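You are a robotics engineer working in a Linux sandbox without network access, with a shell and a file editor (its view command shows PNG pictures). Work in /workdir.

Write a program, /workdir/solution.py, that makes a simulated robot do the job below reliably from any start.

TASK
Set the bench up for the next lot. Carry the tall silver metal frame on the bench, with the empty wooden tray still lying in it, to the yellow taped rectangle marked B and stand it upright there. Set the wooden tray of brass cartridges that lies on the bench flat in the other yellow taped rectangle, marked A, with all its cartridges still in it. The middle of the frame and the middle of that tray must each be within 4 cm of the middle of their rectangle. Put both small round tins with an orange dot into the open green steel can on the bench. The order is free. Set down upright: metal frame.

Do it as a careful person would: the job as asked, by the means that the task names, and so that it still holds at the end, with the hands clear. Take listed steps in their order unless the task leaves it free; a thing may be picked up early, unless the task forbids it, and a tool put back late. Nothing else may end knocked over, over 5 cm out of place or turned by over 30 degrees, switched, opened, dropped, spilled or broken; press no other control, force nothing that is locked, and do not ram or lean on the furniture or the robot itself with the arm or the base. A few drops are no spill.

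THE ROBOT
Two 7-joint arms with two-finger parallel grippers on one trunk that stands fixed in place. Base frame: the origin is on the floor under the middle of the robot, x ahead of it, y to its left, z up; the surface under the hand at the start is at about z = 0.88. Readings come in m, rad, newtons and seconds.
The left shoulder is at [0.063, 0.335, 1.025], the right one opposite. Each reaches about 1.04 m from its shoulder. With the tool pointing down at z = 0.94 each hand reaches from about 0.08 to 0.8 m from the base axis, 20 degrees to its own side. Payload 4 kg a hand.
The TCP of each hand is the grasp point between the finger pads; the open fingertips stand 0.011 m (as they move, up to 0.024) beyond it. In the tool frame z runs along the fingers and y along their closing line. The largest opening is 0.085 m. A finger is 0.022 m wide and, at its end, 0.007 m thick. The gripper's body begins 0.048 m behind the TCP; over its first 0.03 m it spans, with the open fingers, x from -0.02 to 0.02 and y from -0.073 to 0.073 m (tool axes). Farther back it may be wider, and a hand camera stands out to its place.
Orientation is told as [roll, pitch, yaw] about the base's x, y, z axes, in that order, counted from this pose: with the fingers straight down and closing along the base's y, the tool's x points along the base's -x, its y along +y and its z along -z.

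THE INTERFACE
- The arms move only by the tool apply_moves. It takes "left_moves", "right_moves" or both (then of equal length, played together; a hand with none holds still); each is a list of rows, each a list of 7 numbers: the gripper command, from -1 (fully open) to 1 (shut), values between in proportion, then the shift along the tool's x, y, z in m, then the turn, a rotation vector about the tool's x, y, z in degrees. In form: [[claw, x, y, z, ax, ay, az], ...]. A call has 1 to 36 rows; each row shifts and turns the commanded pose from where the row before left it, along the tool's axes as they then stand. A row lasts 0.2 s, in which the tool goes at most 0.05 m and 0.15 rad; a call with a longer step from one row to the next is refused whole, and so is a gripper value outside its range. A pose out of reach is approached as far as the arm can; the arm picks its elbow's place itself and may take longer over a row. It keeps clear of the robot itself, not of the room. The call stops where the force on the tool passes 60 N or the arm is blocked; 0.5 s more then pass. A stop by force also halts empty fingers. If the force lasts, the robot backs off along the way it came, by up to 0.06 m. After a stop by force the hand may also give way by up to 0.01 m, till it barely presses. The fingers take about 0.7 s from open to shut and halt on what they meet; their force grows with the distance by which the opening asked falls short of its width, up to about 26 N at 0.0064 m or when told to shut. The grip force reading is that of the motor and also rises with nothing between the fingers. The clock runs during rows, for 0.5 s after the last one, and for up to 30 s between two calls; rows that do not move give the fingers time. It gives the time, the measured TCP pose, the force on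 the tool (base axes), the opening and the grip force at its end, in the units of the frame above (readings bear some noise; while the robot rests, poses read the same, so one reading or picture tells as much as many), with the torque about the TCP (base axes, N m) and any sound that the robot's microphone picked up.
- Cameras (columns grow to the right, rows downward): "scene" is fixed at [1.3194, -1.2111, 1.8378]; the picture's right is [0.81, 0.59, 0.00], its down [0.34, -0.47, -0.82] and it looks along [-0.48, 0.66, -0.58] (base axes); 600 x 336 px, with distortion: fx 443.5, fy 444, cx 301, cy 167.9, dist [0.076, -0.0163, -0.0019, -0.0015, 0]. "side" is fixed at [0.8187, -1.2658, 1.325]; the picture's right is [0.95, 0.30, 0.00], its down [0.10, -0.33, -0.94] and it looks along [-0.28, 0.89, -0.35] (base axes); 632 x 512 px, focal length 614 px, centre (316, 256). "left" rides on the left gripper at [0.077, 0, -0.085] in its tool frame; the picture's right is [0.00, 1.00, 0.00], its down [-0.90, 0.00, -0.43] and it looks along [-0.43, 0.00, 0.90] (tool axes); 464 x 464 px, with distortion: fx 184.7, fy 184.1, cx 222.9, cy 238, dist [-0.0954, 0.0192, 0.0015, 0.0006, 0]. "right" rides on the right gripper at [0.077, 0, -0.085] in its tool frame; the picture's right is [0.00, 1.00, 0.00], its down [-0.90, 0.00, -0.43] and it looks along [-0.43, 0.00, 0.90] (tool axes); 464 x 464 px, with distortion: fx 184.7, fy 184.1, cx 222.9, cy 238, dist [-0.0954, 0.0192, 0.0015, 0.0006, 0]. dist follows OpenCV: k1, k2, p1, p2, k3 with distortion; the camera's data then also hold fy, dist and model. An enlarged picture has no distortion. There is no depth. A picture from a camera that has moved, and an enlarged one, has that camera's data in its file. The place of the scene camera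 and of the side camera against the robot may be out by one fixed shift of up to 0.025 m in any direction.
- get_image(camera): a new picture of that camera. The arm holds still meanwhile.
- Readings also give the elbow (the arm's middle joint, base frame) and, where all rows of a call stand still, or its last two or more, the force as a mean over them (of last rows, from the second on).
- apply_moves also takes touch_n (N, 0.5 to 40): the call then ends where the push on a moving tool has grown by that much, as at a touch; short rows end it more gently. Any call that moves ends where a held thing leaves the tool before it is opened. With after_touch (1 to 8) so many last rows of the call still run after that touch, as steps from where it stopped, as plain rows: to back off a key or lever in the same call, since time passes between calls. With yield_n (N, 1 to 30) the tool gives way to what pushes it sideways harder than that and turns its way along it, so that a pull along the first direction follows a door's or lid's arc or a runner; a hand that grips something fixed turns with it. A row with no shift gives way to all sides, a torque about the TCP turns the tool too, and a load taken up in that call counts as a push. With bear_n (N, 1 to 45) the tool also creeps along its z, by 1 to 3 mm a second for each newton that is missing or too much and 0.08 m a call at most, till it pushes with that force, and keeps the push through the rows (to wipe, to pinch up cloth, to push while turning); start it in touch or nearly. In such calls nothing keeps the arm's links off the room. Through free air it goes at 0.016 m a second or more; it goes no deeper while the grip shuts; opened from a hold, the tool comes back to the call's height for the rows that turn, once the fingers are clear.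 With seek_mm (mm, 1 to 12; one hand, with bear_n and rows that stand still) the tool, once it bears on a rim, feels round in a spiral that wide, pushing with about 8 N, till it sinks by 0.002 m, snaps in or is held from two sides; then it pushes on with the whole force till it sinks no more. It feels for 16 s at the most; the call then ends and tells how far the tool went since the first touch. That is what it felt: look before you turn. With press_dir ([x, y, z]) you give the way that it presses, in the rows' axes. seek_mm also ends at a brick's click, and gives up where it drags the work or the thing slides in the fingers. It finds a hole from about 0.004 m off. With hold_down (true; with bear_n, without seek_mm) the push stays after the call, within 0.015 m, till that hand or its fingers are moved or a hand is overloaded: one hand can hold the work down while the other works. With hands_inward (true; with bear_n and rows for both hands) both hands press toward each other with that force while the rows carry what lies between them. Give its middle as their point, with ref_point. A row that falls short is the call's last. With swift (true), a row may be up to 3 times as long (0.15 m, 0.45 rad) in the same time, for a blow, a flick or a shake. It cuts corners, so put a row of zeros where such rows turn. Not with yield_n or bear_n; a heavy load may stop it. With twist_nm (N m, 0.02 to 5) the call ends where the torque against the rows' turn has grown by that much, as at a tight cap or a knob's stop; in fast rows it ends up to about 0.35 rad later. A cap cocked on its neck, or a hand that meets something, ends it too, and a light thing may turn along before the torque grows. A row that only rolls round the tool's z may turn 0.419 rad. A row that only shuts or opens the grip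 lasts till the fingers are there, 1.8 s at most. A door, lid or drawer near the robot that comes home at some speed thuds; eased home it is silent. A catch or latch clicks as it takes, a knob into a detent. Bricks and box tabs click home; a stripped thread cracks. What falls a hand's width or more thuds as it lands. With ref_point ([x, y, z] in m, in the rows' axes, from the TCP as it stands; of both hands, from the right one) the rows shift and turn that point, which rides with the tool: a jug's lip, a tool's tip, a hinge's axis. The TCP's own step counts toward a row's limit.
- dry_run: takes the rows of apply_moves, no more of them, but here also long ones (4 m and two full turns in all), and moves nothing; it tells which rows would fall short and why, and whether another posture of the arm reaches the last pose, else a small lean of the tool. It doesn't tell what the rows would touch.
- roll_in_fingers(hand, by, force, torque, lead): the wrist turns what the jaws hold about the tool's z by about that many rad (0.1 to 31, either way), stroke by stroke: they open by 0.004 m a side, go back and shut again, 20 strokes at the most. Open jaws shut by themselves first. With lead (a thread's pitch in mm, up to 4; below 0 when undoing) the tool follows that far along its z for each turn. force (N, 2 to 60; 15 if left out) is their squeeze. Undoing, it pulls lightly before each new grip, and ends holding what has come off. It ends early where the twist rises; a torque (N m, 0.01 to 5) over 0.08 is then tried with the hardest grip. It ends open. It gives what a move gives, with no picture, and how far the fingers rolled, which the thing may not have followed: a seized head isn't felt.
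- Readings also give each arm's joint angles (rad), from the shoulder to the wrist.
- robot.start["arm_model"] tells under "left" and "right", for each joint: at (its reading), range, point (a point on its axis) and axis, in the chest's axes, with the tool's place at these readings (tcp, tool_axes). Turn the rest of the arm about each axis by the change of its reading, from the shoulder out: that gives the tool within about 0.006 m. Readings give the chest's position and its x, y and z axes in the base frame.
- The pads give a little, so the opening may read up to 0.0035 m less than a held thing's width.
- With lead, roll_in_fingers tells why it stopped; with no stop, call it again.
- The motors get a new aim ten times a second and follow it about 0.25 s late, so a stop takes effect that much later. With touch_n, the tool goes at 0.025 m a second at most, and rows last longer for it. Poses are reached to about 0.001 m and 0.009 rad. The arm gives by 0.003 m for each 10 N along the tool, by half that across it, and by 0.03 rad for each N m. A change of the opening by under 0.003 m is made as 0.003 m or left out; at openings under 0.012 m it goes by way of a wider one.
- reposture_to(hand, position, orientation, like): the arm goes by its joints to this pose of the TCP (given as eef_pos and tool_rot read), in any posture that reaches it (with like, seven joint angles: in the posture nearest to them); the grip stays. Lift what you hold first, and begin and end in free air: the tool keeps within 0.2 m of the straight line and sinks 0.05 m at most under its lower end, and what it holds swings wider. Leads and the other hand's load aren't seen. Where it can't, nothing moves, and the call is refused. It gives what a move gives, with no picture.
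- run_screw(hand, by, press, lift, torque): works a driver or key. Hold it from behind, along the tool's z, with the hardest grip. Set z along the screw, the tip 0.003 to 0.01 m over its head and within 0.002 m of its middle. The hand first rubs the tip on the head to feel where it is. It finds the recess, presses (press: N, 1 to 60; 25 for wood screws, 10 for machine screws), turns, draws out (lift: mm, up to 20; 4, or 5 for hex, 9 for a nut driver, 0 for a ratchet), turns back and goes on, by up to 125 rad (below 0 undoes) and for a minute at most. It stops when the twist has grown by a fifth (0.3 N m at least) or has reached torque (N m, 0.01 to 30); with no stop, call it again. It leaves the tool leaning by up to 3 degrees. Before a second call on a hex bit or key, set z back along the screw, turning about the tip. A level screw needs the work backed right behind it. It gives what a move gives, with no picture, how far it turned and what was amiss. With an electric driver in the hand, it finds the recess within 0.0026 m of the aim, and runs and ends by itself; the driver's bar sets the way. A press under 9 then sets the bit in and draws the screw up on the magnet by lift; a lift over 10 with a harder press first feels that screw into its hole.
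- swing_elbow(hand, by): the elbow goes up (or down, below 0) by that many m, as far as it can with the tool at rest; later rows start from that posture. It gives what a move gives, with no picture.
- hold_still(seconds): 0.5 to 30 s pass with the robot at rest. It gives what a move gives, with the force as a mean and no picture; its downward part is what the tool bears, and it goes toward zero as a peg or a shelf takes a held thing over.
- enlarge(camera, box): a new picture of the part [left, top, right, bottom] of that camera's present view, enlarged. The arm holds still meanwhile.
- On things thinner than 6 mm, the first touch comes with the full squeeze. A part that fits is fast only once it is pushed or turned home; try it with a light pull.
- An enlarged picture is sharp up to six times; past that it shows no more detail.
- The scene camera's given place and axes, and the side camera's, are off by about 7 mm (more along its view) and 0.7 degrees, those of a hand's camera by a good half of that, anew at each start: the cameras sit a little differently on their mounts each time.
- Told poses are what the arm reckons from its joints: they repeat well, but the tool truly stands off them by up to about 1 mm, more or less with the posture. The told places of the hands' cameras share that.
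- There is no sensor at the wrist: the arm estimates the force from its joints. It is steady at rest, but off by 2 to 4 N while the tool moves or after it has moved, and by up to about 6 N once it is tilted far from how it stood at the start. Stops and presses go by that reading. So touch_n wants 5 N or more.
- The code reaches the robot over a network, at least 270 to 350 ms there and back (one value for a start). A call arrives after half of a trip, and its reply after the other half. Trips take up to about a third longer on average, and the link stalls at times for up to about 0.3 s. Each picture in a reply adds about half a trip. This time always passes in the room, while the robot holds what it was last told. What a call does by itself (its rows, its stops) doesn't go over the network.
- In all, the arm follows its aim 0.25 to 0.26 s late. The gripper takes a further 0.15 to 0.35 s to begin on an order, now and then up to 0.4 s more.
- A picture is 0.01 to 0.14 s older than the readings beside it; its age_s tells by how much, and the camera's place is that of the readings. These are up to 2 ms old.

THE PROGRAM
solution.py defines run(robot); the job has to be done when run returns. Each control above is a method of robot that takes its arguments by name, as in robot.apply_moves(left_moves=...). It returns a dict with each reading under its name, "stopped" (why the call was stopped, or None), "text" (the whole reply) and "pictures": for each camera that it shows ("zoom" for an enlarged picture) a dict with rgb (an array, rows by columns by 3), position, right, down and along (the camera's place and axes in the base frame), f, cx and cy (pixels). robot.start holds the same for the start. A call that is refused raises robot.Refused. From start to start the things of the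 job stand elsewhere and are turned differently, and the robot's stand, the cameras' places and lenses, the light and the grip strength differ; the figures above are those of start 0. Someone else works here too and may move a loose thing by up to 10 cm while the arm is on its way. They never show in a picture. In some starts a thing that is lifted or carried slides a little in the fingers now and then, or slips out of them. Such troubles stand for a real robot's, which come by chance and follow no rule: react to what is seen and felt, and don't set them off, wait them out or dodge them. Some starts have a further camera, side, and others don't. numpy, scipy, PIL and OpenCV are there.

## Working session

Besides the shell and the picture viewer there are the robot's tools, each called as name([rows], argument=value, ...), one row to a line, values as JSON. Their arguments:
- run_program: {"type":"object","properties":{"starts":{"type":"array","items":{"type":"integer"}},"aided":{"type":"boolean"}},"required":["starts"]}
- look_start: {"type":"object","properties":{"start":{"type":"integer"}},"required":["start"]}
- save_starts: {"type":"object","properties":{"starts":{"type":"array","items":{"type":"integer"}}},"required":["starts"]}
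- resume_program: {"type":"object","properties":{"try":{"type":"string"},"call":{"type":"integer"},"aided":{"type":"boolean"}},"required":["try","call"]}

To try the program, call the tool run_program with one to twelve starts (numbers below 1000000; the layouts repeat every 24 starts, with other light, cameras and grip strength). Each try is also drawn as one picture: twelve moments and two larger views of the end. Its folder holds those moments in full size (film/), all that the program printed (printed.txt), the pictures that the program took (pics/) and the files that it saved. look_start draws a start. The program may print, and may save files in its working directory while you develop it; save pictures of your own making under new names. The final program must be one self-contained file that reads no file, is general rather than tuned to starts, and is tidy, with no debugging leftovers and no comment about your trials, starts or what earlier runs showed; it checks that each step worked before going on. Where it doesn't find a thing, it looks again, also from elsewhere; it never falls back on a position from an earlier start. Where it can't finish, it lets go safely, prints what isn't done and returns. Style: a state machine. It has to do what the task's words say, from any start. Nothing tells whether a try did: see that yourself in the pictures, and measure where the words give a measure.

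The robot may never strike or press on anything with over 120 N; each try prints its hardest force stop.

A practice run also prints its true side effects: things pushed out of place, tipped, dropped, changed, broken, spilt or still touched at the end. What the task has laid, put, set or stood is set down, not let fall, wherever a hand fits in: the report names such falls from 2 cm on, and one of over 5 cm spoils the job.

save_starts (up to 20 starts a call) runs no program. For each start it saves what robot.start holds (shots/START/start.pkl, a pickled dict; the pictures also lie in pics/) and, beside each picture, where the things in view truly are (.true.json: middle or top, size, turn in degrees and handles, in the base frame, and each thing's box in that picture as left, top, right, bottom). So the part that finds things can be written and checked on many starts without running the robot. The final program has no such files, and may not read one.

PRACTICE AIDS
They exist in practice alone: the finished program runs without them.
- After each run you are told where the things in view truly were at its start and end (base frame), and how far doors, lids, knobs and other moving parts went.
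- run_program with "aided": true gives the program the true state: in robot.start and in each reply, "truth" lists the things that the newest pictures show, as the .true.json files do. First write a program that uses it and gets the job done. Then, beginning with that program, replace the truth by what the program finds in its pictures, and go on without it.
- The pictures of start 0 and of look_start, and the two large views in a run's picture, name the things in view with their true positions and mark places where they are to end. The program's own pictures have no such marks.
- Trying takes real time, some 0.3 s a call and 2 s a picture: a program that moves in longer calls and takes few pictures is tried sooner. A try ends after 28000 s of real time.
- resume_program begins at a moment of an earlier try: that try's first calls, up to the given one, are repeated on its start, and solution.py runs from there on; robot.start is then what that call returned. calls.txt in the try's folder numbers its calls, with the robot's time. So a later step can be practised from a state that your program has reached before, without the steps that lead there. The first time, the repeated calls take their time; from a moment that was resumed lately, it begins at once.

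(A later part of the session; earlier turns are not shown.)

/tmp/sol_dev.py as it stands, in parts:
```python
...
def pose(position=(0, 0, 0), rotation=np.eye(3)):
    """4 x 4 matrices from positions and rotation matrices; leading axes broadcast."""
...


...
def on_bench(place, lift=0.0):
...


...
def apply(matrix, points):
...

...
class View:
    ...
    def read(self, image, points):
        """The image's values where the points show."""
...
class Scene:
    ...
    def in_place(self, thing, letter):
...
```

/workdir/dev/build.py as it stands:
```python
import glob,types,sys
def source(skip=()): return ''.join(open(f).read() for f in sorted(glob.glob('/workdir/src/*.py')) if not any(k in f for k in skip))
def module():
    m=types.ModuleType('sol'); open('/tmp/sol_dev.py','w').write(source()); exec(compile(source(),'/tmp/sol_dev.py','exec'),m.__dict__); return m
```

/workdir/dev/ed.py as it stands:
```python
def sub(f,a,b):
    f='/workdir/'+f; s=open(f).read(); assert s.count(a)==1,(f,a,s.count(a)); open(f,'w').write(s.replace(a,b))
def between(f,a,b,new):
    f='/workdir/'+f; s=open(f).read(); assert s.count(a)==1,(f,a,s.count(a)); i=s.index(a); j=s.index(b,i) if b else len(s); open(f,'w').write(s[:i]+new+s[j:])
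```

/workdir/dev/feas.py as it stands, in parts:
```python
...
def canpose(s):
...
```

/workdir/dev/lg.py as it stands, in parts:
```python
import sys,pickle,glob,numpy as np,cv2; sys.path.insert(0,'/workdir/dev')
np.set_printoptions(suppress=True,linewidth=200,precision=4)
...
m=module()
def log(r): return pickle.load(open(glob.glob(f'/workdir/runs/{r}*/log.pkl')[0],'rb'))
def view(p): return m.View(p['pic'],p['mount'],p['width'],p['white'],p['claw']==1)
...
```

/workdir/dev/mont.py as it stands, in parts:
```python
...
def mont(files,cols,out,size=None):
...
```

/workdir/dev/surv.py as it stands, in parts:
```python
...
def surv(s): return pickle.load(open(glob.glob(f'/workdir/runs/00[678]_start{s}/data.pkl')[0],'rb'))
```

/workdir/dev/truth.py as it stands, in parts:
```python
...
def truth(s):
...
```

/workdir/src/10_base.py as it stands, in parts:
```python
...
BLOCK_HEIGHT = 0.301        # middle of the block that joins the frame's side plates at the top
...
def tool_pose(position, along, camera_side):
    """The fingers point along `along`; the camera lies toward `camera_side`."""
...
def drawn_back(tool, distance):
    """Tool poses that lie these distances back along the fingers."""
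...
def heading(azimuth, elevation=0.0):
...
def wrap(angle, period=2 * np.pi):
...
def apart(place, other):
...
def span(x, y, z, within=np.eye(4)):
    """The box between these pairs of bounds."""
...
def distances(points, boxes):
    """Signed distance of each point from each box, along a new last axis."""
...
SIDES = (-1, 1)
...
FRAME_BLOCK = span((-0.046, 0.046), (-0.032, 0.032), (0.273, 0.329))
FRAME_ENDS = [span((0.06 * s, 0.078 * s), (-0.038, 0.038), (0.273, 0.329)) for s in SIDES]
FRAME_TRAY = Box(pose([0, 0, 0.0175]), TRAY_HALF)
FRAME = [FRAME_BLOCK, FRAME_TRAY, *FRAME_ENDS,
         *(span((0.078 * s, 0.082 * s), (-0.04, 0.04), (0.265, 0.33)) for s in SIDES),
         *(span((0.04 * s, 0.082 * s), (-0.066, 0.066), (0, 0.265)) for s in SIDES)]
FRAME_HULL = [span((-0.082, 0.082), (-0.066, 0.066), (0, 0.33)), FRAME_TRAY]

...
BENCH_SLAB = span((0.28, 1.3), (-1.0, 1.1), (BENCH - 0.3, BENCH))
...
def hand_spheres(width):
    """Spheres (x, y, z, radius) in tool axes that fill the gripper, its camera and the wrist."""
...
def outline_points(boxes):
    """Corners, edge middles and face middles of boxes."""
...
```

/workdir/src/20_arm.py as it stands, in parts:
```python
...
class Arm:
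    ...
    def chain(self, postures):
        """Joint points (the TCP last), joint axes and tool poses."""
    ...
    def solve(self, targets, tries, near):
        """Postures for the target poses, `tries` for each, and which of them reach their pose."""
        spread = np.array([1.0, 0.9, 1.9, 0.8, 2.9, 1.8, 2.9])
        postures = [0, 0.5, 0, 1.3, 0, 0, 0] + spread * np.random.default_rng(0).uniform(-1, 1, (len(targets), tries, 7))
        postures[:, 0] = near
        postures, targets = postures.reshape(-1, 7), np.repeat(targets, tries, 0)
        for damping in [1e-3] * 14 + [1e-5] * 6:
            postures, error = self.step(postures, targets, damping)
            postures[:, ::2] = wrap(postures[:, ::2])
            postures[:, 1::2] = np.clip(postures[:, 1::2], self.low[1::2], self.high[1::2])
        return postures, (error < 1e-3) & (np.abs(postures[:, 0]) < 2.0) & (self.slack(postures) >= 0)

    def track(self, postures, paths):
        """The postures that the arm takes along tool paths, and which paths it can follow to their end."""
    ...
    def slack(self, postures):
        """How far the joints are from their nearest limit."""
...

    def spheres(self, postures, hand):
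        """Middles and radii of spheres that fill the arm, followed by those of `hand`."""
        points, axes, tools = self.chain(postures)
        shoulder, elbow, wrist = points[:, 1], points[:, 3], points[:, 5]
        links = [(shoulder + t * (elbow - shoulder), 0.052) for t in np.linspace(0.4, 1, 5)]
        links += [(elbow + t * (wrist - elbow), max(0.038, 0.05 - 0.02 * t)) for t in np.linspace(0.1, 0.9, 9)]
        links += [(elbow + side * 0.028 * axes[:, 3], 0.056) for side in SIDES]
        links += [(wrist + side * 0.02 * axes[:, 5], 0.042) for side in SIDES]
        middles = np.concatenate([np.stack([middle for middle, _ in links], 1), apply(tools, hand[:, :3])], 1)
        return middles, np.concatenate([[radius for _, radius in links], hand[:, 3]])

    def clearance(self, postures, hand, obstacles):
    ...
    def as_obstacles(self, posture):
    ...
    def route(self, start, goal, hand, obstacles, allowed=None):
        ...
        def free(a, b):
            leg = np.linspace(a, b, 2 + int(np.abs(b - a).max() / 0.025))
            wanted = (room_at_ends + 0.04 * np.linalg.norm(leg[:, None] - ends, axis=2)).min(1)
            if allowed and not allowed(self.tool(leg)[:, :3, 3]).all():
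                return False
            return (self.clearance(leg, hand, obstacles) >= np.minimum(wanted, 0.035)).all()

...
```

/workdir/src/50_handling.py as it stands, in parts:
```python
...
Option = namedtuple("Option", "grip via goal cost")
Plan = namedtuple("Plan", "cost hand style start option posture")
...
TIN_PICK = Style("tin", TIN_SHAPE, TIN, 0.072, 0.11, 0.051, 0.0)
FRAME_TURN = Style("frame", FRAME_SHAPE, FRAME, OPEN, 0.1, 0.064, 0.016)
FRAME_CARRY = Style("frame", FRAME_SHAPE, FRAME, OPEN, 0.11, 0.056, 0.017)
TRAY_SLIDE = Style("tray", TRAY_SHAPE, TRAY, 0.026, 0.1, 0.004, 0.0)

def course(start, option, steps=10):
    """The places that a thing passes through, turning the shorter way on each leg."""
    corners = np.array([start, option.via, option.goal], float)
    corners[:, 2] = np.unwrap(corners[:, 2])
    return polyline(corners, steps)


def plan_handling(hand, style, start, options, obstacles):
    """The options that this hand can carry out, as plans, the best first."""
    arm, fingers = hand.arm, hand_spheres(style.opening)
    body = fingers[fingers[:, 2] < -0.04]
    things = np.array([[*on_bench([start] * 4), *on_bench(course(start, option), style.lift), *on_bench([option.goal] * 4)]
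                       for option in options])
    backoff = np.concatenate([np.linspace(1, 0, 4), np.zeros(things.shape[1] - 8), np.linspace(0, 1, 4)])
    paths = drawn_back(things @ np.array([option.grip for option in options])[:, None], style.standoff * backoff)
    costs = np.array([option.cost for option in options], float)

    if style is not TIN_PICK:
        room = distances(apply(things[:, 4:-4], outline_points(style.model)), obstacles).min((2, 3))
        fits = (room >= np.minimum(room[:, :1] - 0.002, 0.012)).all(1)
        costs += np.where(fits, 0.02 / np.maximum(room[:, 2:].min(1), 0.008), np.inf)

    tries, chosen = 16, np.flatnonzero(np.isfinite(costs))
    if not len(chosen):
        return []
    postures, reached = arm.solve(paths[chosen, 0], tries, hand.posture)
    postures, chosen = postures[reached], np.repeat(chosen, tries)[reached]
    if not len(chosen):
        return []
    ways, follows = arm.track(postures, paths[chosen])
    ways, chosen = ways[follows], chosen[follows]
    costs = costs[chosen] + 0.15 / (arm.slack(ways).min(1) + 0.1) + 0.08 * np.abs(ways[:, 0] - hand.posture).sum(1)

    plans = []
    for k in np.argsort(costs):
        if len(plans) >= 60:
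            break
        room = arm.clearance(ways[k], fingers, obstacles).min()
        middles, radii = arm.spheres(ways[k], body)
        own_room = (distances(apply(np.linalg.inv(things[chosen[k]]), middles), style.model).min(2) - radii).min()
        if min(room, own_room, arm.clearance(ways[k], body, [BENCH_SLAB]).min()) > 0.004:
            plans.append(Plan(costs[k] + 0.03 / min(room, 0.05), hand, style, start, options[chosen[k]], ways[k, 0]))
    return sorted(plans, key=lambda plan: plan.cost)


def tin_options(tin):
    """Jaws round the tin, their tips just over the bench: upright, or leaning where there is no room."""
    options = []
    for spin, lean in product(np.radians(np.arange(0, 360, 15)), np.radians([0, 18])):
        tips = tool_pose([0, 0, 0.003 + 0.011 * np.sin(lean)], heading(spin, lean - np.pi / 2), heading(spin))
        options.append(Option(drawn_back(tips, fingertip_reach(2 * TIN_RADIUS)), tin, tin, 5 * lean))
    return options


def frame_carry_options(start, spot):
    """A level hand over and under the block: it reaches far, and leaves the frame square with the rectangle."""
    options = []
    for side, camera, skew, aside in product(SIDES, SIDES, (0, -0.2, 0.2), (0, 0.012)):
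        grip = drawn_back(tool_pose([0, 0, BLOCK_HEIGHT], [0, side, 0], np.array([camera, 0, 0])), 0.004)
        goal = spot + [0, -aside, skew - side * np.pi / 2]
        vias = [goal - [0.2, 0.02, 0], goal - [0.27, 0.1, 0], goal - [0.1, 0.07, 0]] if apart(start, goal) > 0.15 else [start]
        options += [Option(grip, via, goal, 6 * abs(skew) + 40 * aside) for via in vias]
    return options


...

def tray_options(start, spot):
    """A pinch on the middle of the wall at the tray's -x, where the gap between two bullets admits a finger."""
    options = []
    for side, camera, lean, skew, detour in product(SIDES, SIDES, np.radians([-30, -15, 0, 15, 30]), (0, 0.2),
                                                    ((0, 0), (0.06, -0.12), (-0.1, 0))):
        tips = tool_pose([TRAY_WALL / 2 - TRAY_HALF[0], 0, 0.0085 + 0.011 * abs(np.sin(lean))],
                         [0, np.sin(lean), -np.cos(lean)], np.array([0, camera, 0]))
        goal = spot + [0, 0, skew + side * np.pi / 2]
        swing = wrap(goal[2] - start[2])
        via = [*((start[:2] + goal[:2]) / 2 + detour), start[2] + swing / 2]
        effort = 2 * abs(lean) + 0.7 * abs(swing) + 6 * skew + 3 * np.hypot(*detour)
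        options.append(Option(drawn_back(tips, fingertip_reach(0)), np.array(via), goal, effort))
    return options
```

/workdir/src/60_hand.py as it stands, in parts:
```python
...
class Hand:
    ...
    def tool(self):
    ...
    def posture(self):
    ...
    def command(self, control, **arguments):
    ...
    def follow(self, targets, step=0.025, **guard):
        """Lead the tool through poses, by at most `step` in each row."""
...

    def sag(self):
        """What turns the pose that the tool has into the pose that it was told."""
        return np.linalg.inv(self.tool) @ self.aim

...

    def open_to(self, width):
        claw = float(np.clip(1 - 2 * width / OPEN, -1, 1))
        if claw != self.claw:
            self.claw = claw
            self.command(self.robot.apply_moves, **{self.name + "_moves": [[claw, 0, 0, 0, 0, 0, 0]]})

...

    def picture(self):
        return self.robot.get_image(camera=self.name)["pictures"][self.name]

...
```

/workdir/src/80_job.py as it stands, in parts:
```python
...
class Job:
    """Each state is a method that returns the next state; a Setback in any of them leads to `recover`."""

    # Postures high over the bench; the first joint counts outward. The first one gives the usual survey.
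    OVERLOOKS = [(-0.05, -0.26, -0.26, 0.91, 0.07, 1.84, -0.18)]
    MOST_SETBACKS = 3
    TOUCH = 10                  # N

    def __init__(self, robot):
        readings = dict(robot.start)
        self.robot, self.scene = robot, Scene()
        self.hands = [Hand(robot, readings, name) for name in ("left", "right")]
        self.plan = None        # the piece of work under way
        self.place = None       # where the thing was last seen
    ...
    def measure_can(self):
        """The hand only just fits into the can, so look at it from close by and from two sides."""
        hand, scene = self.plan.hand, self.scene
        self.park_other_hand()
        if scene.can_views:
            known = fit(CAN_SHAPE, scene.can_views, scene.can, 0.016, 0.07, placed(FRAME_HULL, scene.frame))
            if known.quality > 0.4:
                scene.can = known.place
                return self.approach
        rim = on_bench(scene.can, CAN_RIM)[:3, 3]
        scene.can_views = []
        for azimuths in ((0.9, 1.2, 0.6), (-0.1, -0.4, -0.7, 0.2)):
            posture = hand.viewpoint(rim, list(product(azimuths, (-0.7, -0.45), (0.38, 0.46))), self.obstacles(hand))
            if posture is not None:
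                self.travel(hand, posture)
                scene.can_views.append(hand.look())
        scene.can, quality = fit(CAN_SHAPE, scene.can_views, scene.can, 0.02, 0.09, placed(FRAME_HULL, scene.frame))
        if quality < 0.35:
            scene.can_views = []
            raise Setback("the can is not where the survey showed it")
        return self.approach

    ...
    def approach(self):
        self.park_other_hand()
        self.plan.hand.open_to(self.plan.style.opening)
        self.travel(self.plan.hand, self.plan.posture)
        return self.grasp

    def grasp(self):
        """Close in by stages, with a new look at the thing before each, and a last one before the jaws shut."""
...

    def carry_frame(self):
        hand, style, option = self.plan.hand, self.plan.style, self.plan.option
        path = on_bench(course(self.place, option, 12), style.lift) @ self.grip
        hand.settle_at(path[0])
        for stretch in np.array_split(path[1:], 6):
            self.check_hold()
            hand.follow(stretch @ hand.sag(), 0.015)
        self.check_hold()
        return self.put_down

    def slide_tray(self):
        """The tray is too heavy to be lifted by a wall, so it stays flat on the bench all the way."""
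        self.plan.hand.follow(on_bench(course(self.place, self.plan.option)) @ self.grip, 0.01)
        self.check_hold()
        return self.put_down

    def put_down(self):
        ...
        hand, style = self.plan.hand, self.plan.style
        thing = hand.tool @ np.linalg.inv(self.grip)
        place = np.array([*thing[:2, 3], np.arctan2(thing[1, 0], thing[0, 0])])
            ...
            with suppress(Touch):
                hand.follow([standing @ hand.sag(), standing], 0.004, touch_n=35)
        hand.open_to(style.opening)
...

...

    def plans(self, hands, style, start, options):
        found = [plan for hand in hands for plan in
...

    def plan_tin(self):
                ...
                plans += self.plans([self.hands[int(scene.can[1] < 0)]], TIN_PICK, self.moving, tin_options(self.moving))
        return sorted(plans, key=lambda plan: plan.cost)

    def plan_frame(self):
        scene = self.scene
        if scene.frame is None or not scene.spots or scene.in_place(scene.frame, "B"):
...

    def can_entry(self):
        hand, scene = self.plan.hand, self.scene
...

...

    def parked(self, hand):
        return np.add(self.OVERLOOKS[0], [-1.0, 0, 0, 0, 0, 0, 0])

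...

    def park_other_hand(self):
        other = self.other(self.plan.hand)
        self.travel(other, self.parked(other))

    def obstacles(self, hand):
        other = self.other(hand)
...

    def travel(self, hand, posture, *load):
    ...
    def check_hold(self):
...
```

```bash
cd /workdir; python3 - <<'E'
import sys; sys.path.insert(0,'/workdir/dev')
from lg import *
L=log('012'); ims=[]
for p in L['pics']:
    if p['n'] in (89,91):
        V=view(p); t=p['truth']['frame'][0]
        for y in (-0.04,-0.066):
            x,z=np.meshgrid(np.arange(-0.1,0.1,0.0005),np.arange(0.345,0.14,-0.0005))
            P=m.apply(m.on_bench(t),np.stack([x,0*x+y,z],-1)); im=V.read(V.rgb,P)[:,:,::-1]; im=np.ascontiguousarray((np.clip(im/255,0,1)**0.5*255).astype(np.uint8))
            im[10::40,::5]=(0,0,255); im[::5,::40]=(0,0,255); cv2.putText(im,'%d y=%.3f'%(p['n'],y),(5,25),0,0.6,(0,255,255),1); ims.append(im)
        print(m.apply(np.linalg.inv(m.on_bench(t)),[V.pose[:3,3]]))
mont(ims,4,'v/a.png')
E
```

```text
[[ 0.0811 -0.1948  0.2991]]
[[ 0.0794 -0.142   0.2995]]
```

View /workdir/v/a.png

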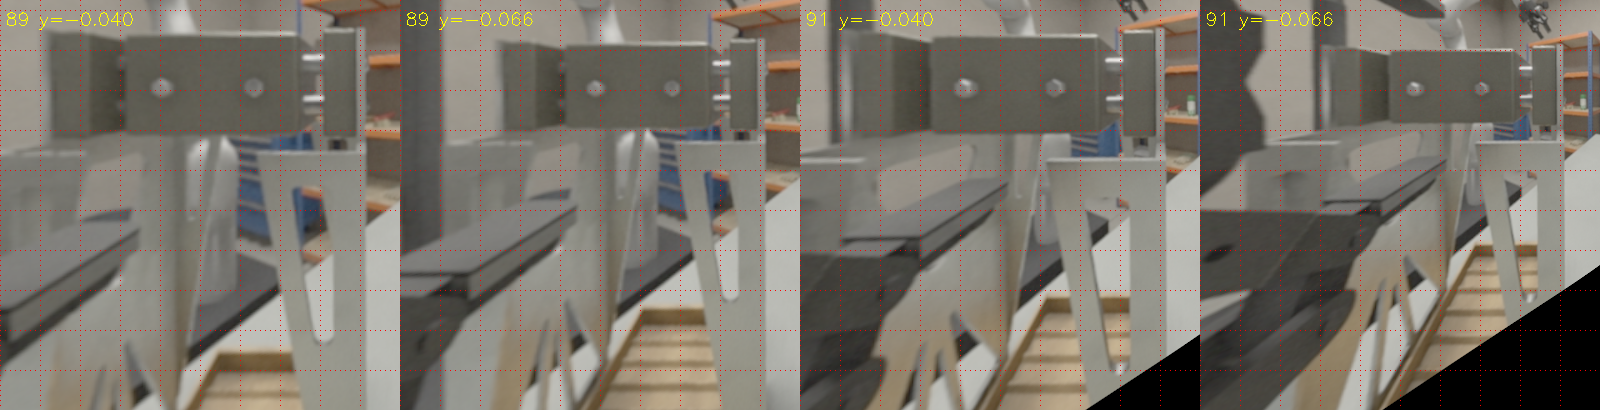

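```bash
cd /workdir; python3 - <<'E'
import sys; sys.path.insert(0,'/workdir/dev')
from ed import *
f='src/10_base.py'
between(f,'FRAME = [','FRAME_HULL','''FRAME = [FRAME_BLOCK, FRAME_TRAY, *FRAME_ENDS,
         *(span((0.078 * s, 0.082 * s), (-0.04, 0.04), (0.274, 0.33)) for s in SIDES),
         *(span((0.04 * s, 0.082 * s), (-0.066, 0.066), (0, 0.274)) for s in SIDES)]
''')
f='src/20_arm.py'
sub(f,'''    def spheres(self''','''    def elbow_up(self, postures):
        """The robot changes its posture only as long as the elbow does not sink under the tool."""
        points = self.chain(postures)[0]
        return points[:, 3, 2] > points[:, 7, 2] - 0.03

    def wrist_lever(self, postures, loads):
        """The longest lever that a weight at the points `loads` has on a joint of the wrist."""
        points, axes, _ = self.chain(postures)
        levers = np.cross(axes[:, 4:], np.reshape(loads, (-1, 1, 3)) - points[:, 4:7])[..., 2]
        return np.abs(levers).max(1).reshape(np.shape(postures)[:-1])

    def spheres(self''')
sub(f,'''        return postures, (error < 1e-3) & (np.abs(postures[:, 0]) < 2.0) & (self.slack(postures) >= 0)''',
'''        return postures, (error < 1e-3) & (np.abs(postures[:, 0]) < 2.0) & (self.slack(postures) >= 0) & self.elbow_up(postures)''')
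sub(f,'''            if allowed and not allowed(self.tool(leg)[:, :3, 3]).all():
                return False''','''            if self.elbow_up(ends).all() and not self.elbow_up(leg).all():
                return False
            if allowed and not allowed(self.tool(leg)[:, :3, 3]).all():
                return False''')
f='src/50_handling.py'
sub(f,'0.064, 0.016)','0.064, 0.024)'); sub(f,'0.056, 0.017)','0.057, 0.024)')
sub(f,'''

def course''','''
LONGEST_LEVER = 0.162       # with the frame on a longer one, a joint of the wrist gives way


def course''')
between(f,'def plan_handling','def tin_options','''def plan_handling(hand, style, start, options, obstacles):
    """The options that this hand can carry out, as plans, the best first."""
    if not options:
        return []
    arm, fingers = hand.arm, hand_spheres(style.opening)
    things = np.array([[*on_bench([start] * 4), *on_bench(course(start, option), style.lift), *on_bench([option.goal] * 4)]
                       for option in options])
    backoff = np.concatenate([np.linspace(1, 0, 4), np.zeros(things.shape[1] - 8), np.linspace(0, 1, 4)])
    paths = drawn_back(things @ np.array([option.grip for option in options])[:, None], style.standoff * backoff)
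    costs = np.array([option.cost for option in options], float)
    if style is not TIN_PICK:
        outline = outline_points(FRAME_HULL if style.thing == "frame" else style.model)
        room = np.array([distances(apply(way, outline), obstacles).min((1, 2)) for way in things[:, 4:-4]])
        fits = (room >= np.minimum(room[:, :1] - 0.002, 0.012)).all(1)
        costs += np.where(fits, 0.02 / np.maximum(room[:, 2:].min(1), 0.008), np.inf)

    # Options that begin at the same tool pose share the postures for it.
    _, firsts, beginnings = np.unique(paths[:, 0].reshape(-1, 16), axis=0, return_index=True, return_inverse=True)
    tries = min(150, 1500 // len(firsts))
    postures, reached = arm.solve(paths[firsts, 0], tries, hand.posture)
    distinct = np.unique(np.round(postures / 0.1), axis=0, return_index=True)[1]
    distinct = distinct[reached[distinct]]
    if style.lift and len(distinct):
        ways, _ = arm.track(postures[distinct], paths[firsts[distinct // tries], :4])
        distinct = distinct[arm.wrist_lever(ways[:, -1], things[0, 0, :3, 3]) < LONGEST_LEVER]
    chosen, postures_chosen = np.nonzero((beginnings.reshape(-1, 1) == distinct // tries) & np.isfinite(costs)[:, None])
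    if not len(chosen):
        return []
    kept = np.random.default_rng(0).permutation(len(chosen))[:2500]
    chosen = chosen[kept]
    ways, follows = arm.track(postures[distinct[postures_chosen[kept]]], paths[chosen])
    costs = costs[chosen] + 0.15 / (np.abs(arm.slack(ways).min(1)) + 0.1) + 0.08 * np.abs(ways[:, 0] - hand.posture).sum(1)
    if style.lift:
        lever = arm.wrist_lever(ways[:, 4:-4], things[chosen, 4:-4, :3, 3]).max(1)
        follows &= lever < LONGEST_LEVER
        costs += 40 * np.maximum(lever - 0.12, 0)
    follows &= arm.elbow_up(ways[:, -1])

    plans, body = [], fingers[fingers[:, 2] < -0.04]
    for k in (k for k in np.argsort(costs) if follows[k]):
        room = arm.clearance(ways[k], fingers, obstacles).min()
        middles, radii = arm.spheres(ways[k], body)
        own_room = (distances(apply(np.linalg.inv(things[chosen[k]]), middles), style.model).min(2) - radii).min()
        if min(room, own_room + 0.002, arm.clearance(ways[k], body, [BENCH_SLAB]).min()) > 0.004:
            plans.append(Plan(costs[k] + 0.03 / min(room, 0.05), hand, style, start, options[chosen[k]], ways[k, 0]))
            if len(plans) == 120:
                break
    return sorted(plans, key=lambda plan: plan.cost)


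''')
between(f,'def frame_carry_options','def tray_options','''def frame_carry_options(start, spot, side):
    """A level hand over and under the block, which reaches far.

    The wrist bears the frame only while the hand points across the bench, in line with the forearm,
    so the hand enters the frame at an angle and leaves it a little askew in the rectangle.
    """
    options = []
    for face, camera, angle in product(SIDES, SIDES, np.radians([-22, -14, 0, 14, 22])):
        along = face * np.pi / 2 + angle
        if not 0.45 < -side * wrap(start[2] + along) < 1.95:
            continue
        middle = [-face * 0.013 * np.sign(angle) * (angle / 0.384) ** 2, 0, BLOCK_HEIGHT]
        grip = drawn_back(tool_pose(middle, heading(along), heading(along + camera * np.pi / 2)), 0.004)
        for skew, aside in product(np.radians([14, 20, 26, 32, 40]), (0, 0.014)):
            goal = spot + [0, -aside, -side * skew - face * np.pi / 2]
            swing = wrap(goal[2] - start[2])
            vias = [goal - [back, across, share * swing]
                    for (back, across), share in product(((0.16, 0.04), (0.08, 0.08), (0.24, 0.14)), (0.15, 0.6))]
            effort = 3 * skew + 40 * aside + 3 * angle ** 2
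            options += [Option(grip, via, goal, effort + 2 * (apart(start, via) + apart(via, goal)))
                        for via in vias + [goal - [*(goal - start)[:2] / 2, swing / 2]]]
    return options


def frame_turn_options(start, spot):
    """A hand from above, to stand the frame where and how a level hand can take it."""
    options = []
    stands = [start[:2], *product((spot[0] - 0.3, spot[0] - 0.22), spot[1] - np.array([0.05, 0.15, 0.25]))]
    for stand, yaw, camera, lean in product(stands, np.radians([-50, -30, 40]), SIDES, (0.15, 0.42)):
        pads = tool_pose([0, 0, BLOCK_HEIGHT + 0.002], [camera * np.sin(lean), 0, -np.cos(lean)], np.array([camera, 0, 0]))
        goal = np.array([*stand, start[2] + wrap(yaw - start[2], np.pi)])
        effort = 3 * apart(start, goal) + 0.3 * abs(goal[2] - start[2]) + (yaw > 0)
        options.append(Option(drawn_back(pads, 0.004), (start + goal) / 2, goal, effort))
    return options


''')
f='src/60_hand.py'
between(f,'    def sag(self)','    def open_to','')
sub(f,'''    def picture(self)''','''    def set_elbow(self, posture):
        """Swing the elbow to the height that it has in this posture, where it stands out to the side."""
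        rise = self.arm.chain(posture)[0][0, 3, 2] - self.arm.chain(self.posture)[0][0, 3, 2]
        if abs(rise) > 0.004:
            self.command(self.robot.swing_elbow, hand=self.name, by=float(rise))

    def picture(self)''')
f='src/80_job.py'
between(f,'    def carry_frame','    def slide_tray','''    def carry_frame(self):
        hand = self.plan.hand
        path = on_bench(course(self.place, self.plan.option), self.plan.style.lift) @ self.grip
        hand.follow(path[0], 0.005)
        self.check_hold()
        hand.follow(path[1:], 0.012)
        self.check_hold()
        return self.put_down

''')
sub(f,'thing = hand.tool @ np.linalg.inv(self.grip)','thing = hand.aim @ np.linalg.inv(self.grip)')
sub(f,'hand.follow([standing @ hand.sag(), standing], 0.004, touch_n=35)','hand.follow(standing, 0.004, touch_n=35)')
sub(f,'''        self.travel(self.plan.hand, self.plan.posture)
''','''        self.travel(self.plan.hand, self.plan.posture)
        if self.plan.style is FRAME_CARRY:
            self.plan.hand.set_elbow(self.plan.posture)
''')
between(f,'    def plans(self','    def can_entry','''    def plans(self, hand, style, start, options, thing):
        """Plans to move `thing` from `start`, where it stands or will stand."""
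        other = self.other(hand)
        return plan_handling(hand, style, start, options, self.scene.obstacles(thing) + other.arm.as_obstacles(self.PARKED))

    def plan_tin(self):
        scene = self.scene
        if scene.can is None or scene.frame is None:
            return []
        hand = self.hands[int(scene.can[1] < 0)]
        return by_cost(self.plans(hand, TIN_PICK, tin, tin_options(tin), tin) for tin in scene.tins)

    def plan_frame(self):
        """Straight to B if a level hand can take the frame as it stands; else first to where one can."""
        frame, spots = self.scene.frame, self.scene.spots
        if frame is None or not spots or self.scene.in_place(frame, "B"):
            return []

        def carries(start):
            return by_cost(self.plans(hand, FRAME_CARRY, start, frame_carry_options(start, spots["B"], hand.side), frame)
                           for hand in self.hands)

        best = carries(frame)[:1]
        if best and best[0].cost < 7:
            return best
        turns = by_cost(self.plans(hand, FRAME_TURN, frame, frame_turn_options(frame, spots["B"]), frame) for hand in self.hands)
        stands = {}
        for plan in turns:
            stands.setdefault(tuple(plan.option.goal), plan)
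        for plan in stands.values():
            onward = carries(plan.option.goal)
            if onward:
                best = by_cost([best, [plan._replace(cost=onward[0].cost + 1)]])
                if onward[0].cost < 6:
                    break
        return best

    def plan_tray(self):
        tray, spots = self.scene.tray, self.scene.spots
        if tray is None or not spots or self.scene.in_place(tray, "A"):
            return []
        return by_cost(self.plans(hand, TRAY_SLIDE, tray, tray_options(tray, spots["A"]), tray) for hand in self.hands)

''')
between(f,'    def parked(self','    def obstacles','''    def park_other_hand(self):
        self.travel(self.other(self.plan.hand), self.PARKED)

''')
sub(f,'''    MOST_SETBACKS''','''    PARKED = np.array([-1.05, -0.26, -0.26, 0.91, 0.07, 1.84, -0.18])
    MOST_SETBACKS''')
sub('src/50_handling.py','''    return sorted(plans, key=lambda plan: plan.cost)


def tin_options''','''    return by_cost([plans])


def by_cost(lists_of_plans):
    return sorted((plan for plans in lists_of_plans for plan in plans), key=lambda plan: plan.cost)


def tin_options''')
E
cat > dev/t_plan.py <<'E'
import sys,time,types; sys.path.insert(0,'/workdir/dev')
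from lg import *; from truth import *; from feas import canpose
def pl(p): return np.array([p[0],p[1],np.radians(p[2]) if len(p)>2 else 0])
def job_for(s):
    st=dict(surv(s)['start']); t=truth(s)
    for h in ('left','right'): st[h+'_joint angles']=list(m.Job.OVERLOOKS[0])
    J=m.Job(types.SimpleNamespace(start=st)); S=J.scene
    S.can=pl(canpose(s)); S.frame=pl(t['frame']); S.tray=pl(t['tray']); B=np.array([*t['B'][:2],0]); A=np.array([*t['A'][:2],0])
    S.tins=[pl(x) for x in t['tins']]; S.rectangles=[B,A]; S.spots={'A':A,'B':B}; return J
def lever(p):
    T=m.on_bench(m.course(p.start,p.option),p.style.lift); P=np.concatenate([m.drawn_back(m.on_bench(p.start)@p.option.grip,p.style.standoff*np.linspace(1,0,4)),T@p.option.grip])
    w,_=p.hand.arm.track(p.posture[None],P[None]); return p.hand.arm.wrist_lever(w[0,4:],T[:,:3,3]).max()
if __name__=='__main__':
  for s in map(int,sys.argv[1].split(',')):
    J=job_for(s); S=J.scene; out=[]; t0=time.time()
    while S.tins:
        P=J.plan_tin()
        if not P: out.append('tin NONE'); S.tins=[]; break
        out.append('tin %.1f'%P[0].cost); S.tins=[t for t in S.tins if t is not P[0].start]
    for k in range(3):
        P=J.plan_frame()
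        if not P:
            if not S.in_place(S.frame,'B'): out.append('frame NONE')
            break
        p=P[0]; S.frame=p.option.goal; out.append('%s %s %.1f lev %.3f'%('turn' if p.style is m.FRAME_TURN else 'carry',p.hand.name[0],p.cost,lever(p))+(' (%.2f %.2f %.0f)'%(*S.frame[:2],np.degrees(m.wrap(S.frame[2],np.pi))) if p.style is m.FRAME_TURN else ' skew %.0f'%np.degrees(m.wrap(S.frame[2]-np.pi/2,np.pi))))
    P=J.plan_tray(); out.append('tray %s %.1f'%(P[0].hand.name[0],P[0].cost) if P else 'tray NONE')
    print(s,' | '.join(out),'%.0fs'%(time.time()-t0),flush=True)
E
dev/par.sh dev/t_plan.py
```

```text
0 tin 1.1 | tin 1.3 | turn r 7.1 lev 0.128 (0.53 -0.03 40) | carry l 6.1 lev 0.110 skew -32 | tray r 2.4 10s
1 tin 1.0 | tin 1.2 | carry l 4.1 lev 0.097 skew -26 | tray r 2.8 4s
2 tin 1.4 | tin 1.3 | turn r 6.5 lev 0.121 (0.45 0.02 40) | carry l 5.5 lev 0.120 skew -26 | tray r 2.8 7s
3 tin 1.1 | tin 1.1 | turn r 5.2 lev 0.127 (0.54 0.01 40) | carry l 4.2 lev 0.110 skew -26 | tray r 3.2 5s
4 tin 1.0 | tin 1.0 | turn r 5.3 lev 0.128 (0.52 0.02 40) | carry l 4.3 lev 0.087 skew -26 | tray r 2.3 5s
5 tin 1.1 | tin 1.2 | turn r 6.5 lev 0.119 (0.45 0.02 40) | carry l 5.5 lev 0.120 skew -26 | tray r 2.2 7s
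6 tin 1.0 | tin 1.1 | carry r 5.2 lev 0.100 skew 32 | tray r 3.3 3s
7 tin 1.1 | tin 1.2 | turn l 6.4 lev 0.125 (0.41 0.06 -30) | carry r 5.4 lev 0.119 skew 32 | tray r 3.3 7s
8 tin 1.0 | tin 1.0 | carry l 4.3 lev 0.103 skew -26 | tray r 2.6 3s
9 tin 1.0 | tin 1.1 | turn r 6.3 lev 0.124 (0.45 -0.08 -30) | carry r 5.3 lev 0.133 skew 32 | tray r 2.5 7s
10 tin 1.0 | tin 1.0 | frame NONE | tray r 3.5 3s
11 tin 1.0 | tin 6.3 | carry r 5.1 lev 0.121 skew 26 | tray r 1.9 5s
12 tin 1.0 | tin 1.6 | carry r 5.4 lev 0.135 skew 20 | tray r 2.8 4s
13 tin 1.0 | tin 1.1 | turn r 6.0 lev 0.120 (0.42 0.12 40) | carry l 5.0 lev 0.125 skew -20 | tray r 3.3 6s
14 tin 1.0 | tin 1.0 | carry r 5.8 lev 0.160 skew 26 | tray r 2.3 4s
15 tin 1.0 | tin 1.2 | carry r 5.2 lev 0.119 skew 32 | tray r 2.9 3s
16 tin 1.1 | tin 2.7 | frame NONE | tray r 3.4 10s
17 tin 1.0 | tin 1.1 | carry l 7.1 lev 0.161 skew -26 | tray r 2.6 10s
18 tin 1.2 | tin 1.8 | carry l 6.0 lev 0.147 skew -40 | tray r 3.7 4s
19 tin 1.0 | tin 1.1 | turn r 7.2 lev 0.128 (0.50 -0.18 -30) | carry r 6.2 lev 0.152 skew 26 | tray r 3.6 9s
20 tin 1.0 | tin 1.0 | turn l 5.9 lev 0.128 (0.64 0.09 -30) | carry r 4.9 lev 0.130 skew 20 | tray r 4.6 5s
21 tin 1.1 | tin 1.9 | frame NONE | tray NONE 4s
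22 tin 1.0 | tin 1.5 | turn r 5.9 lev 0.128 (0.46 0.06 40) | carry l 4.9 lev 0.087 skew -26 | tray r 3.0 5s
23 tin 1.0 | tin 1.2 | turn r 6.9 lev 0.108 (0.52 -0.11 -30) | carry r 5.9 lev 0.129 skew 32 | tray r 1.9 7s
```

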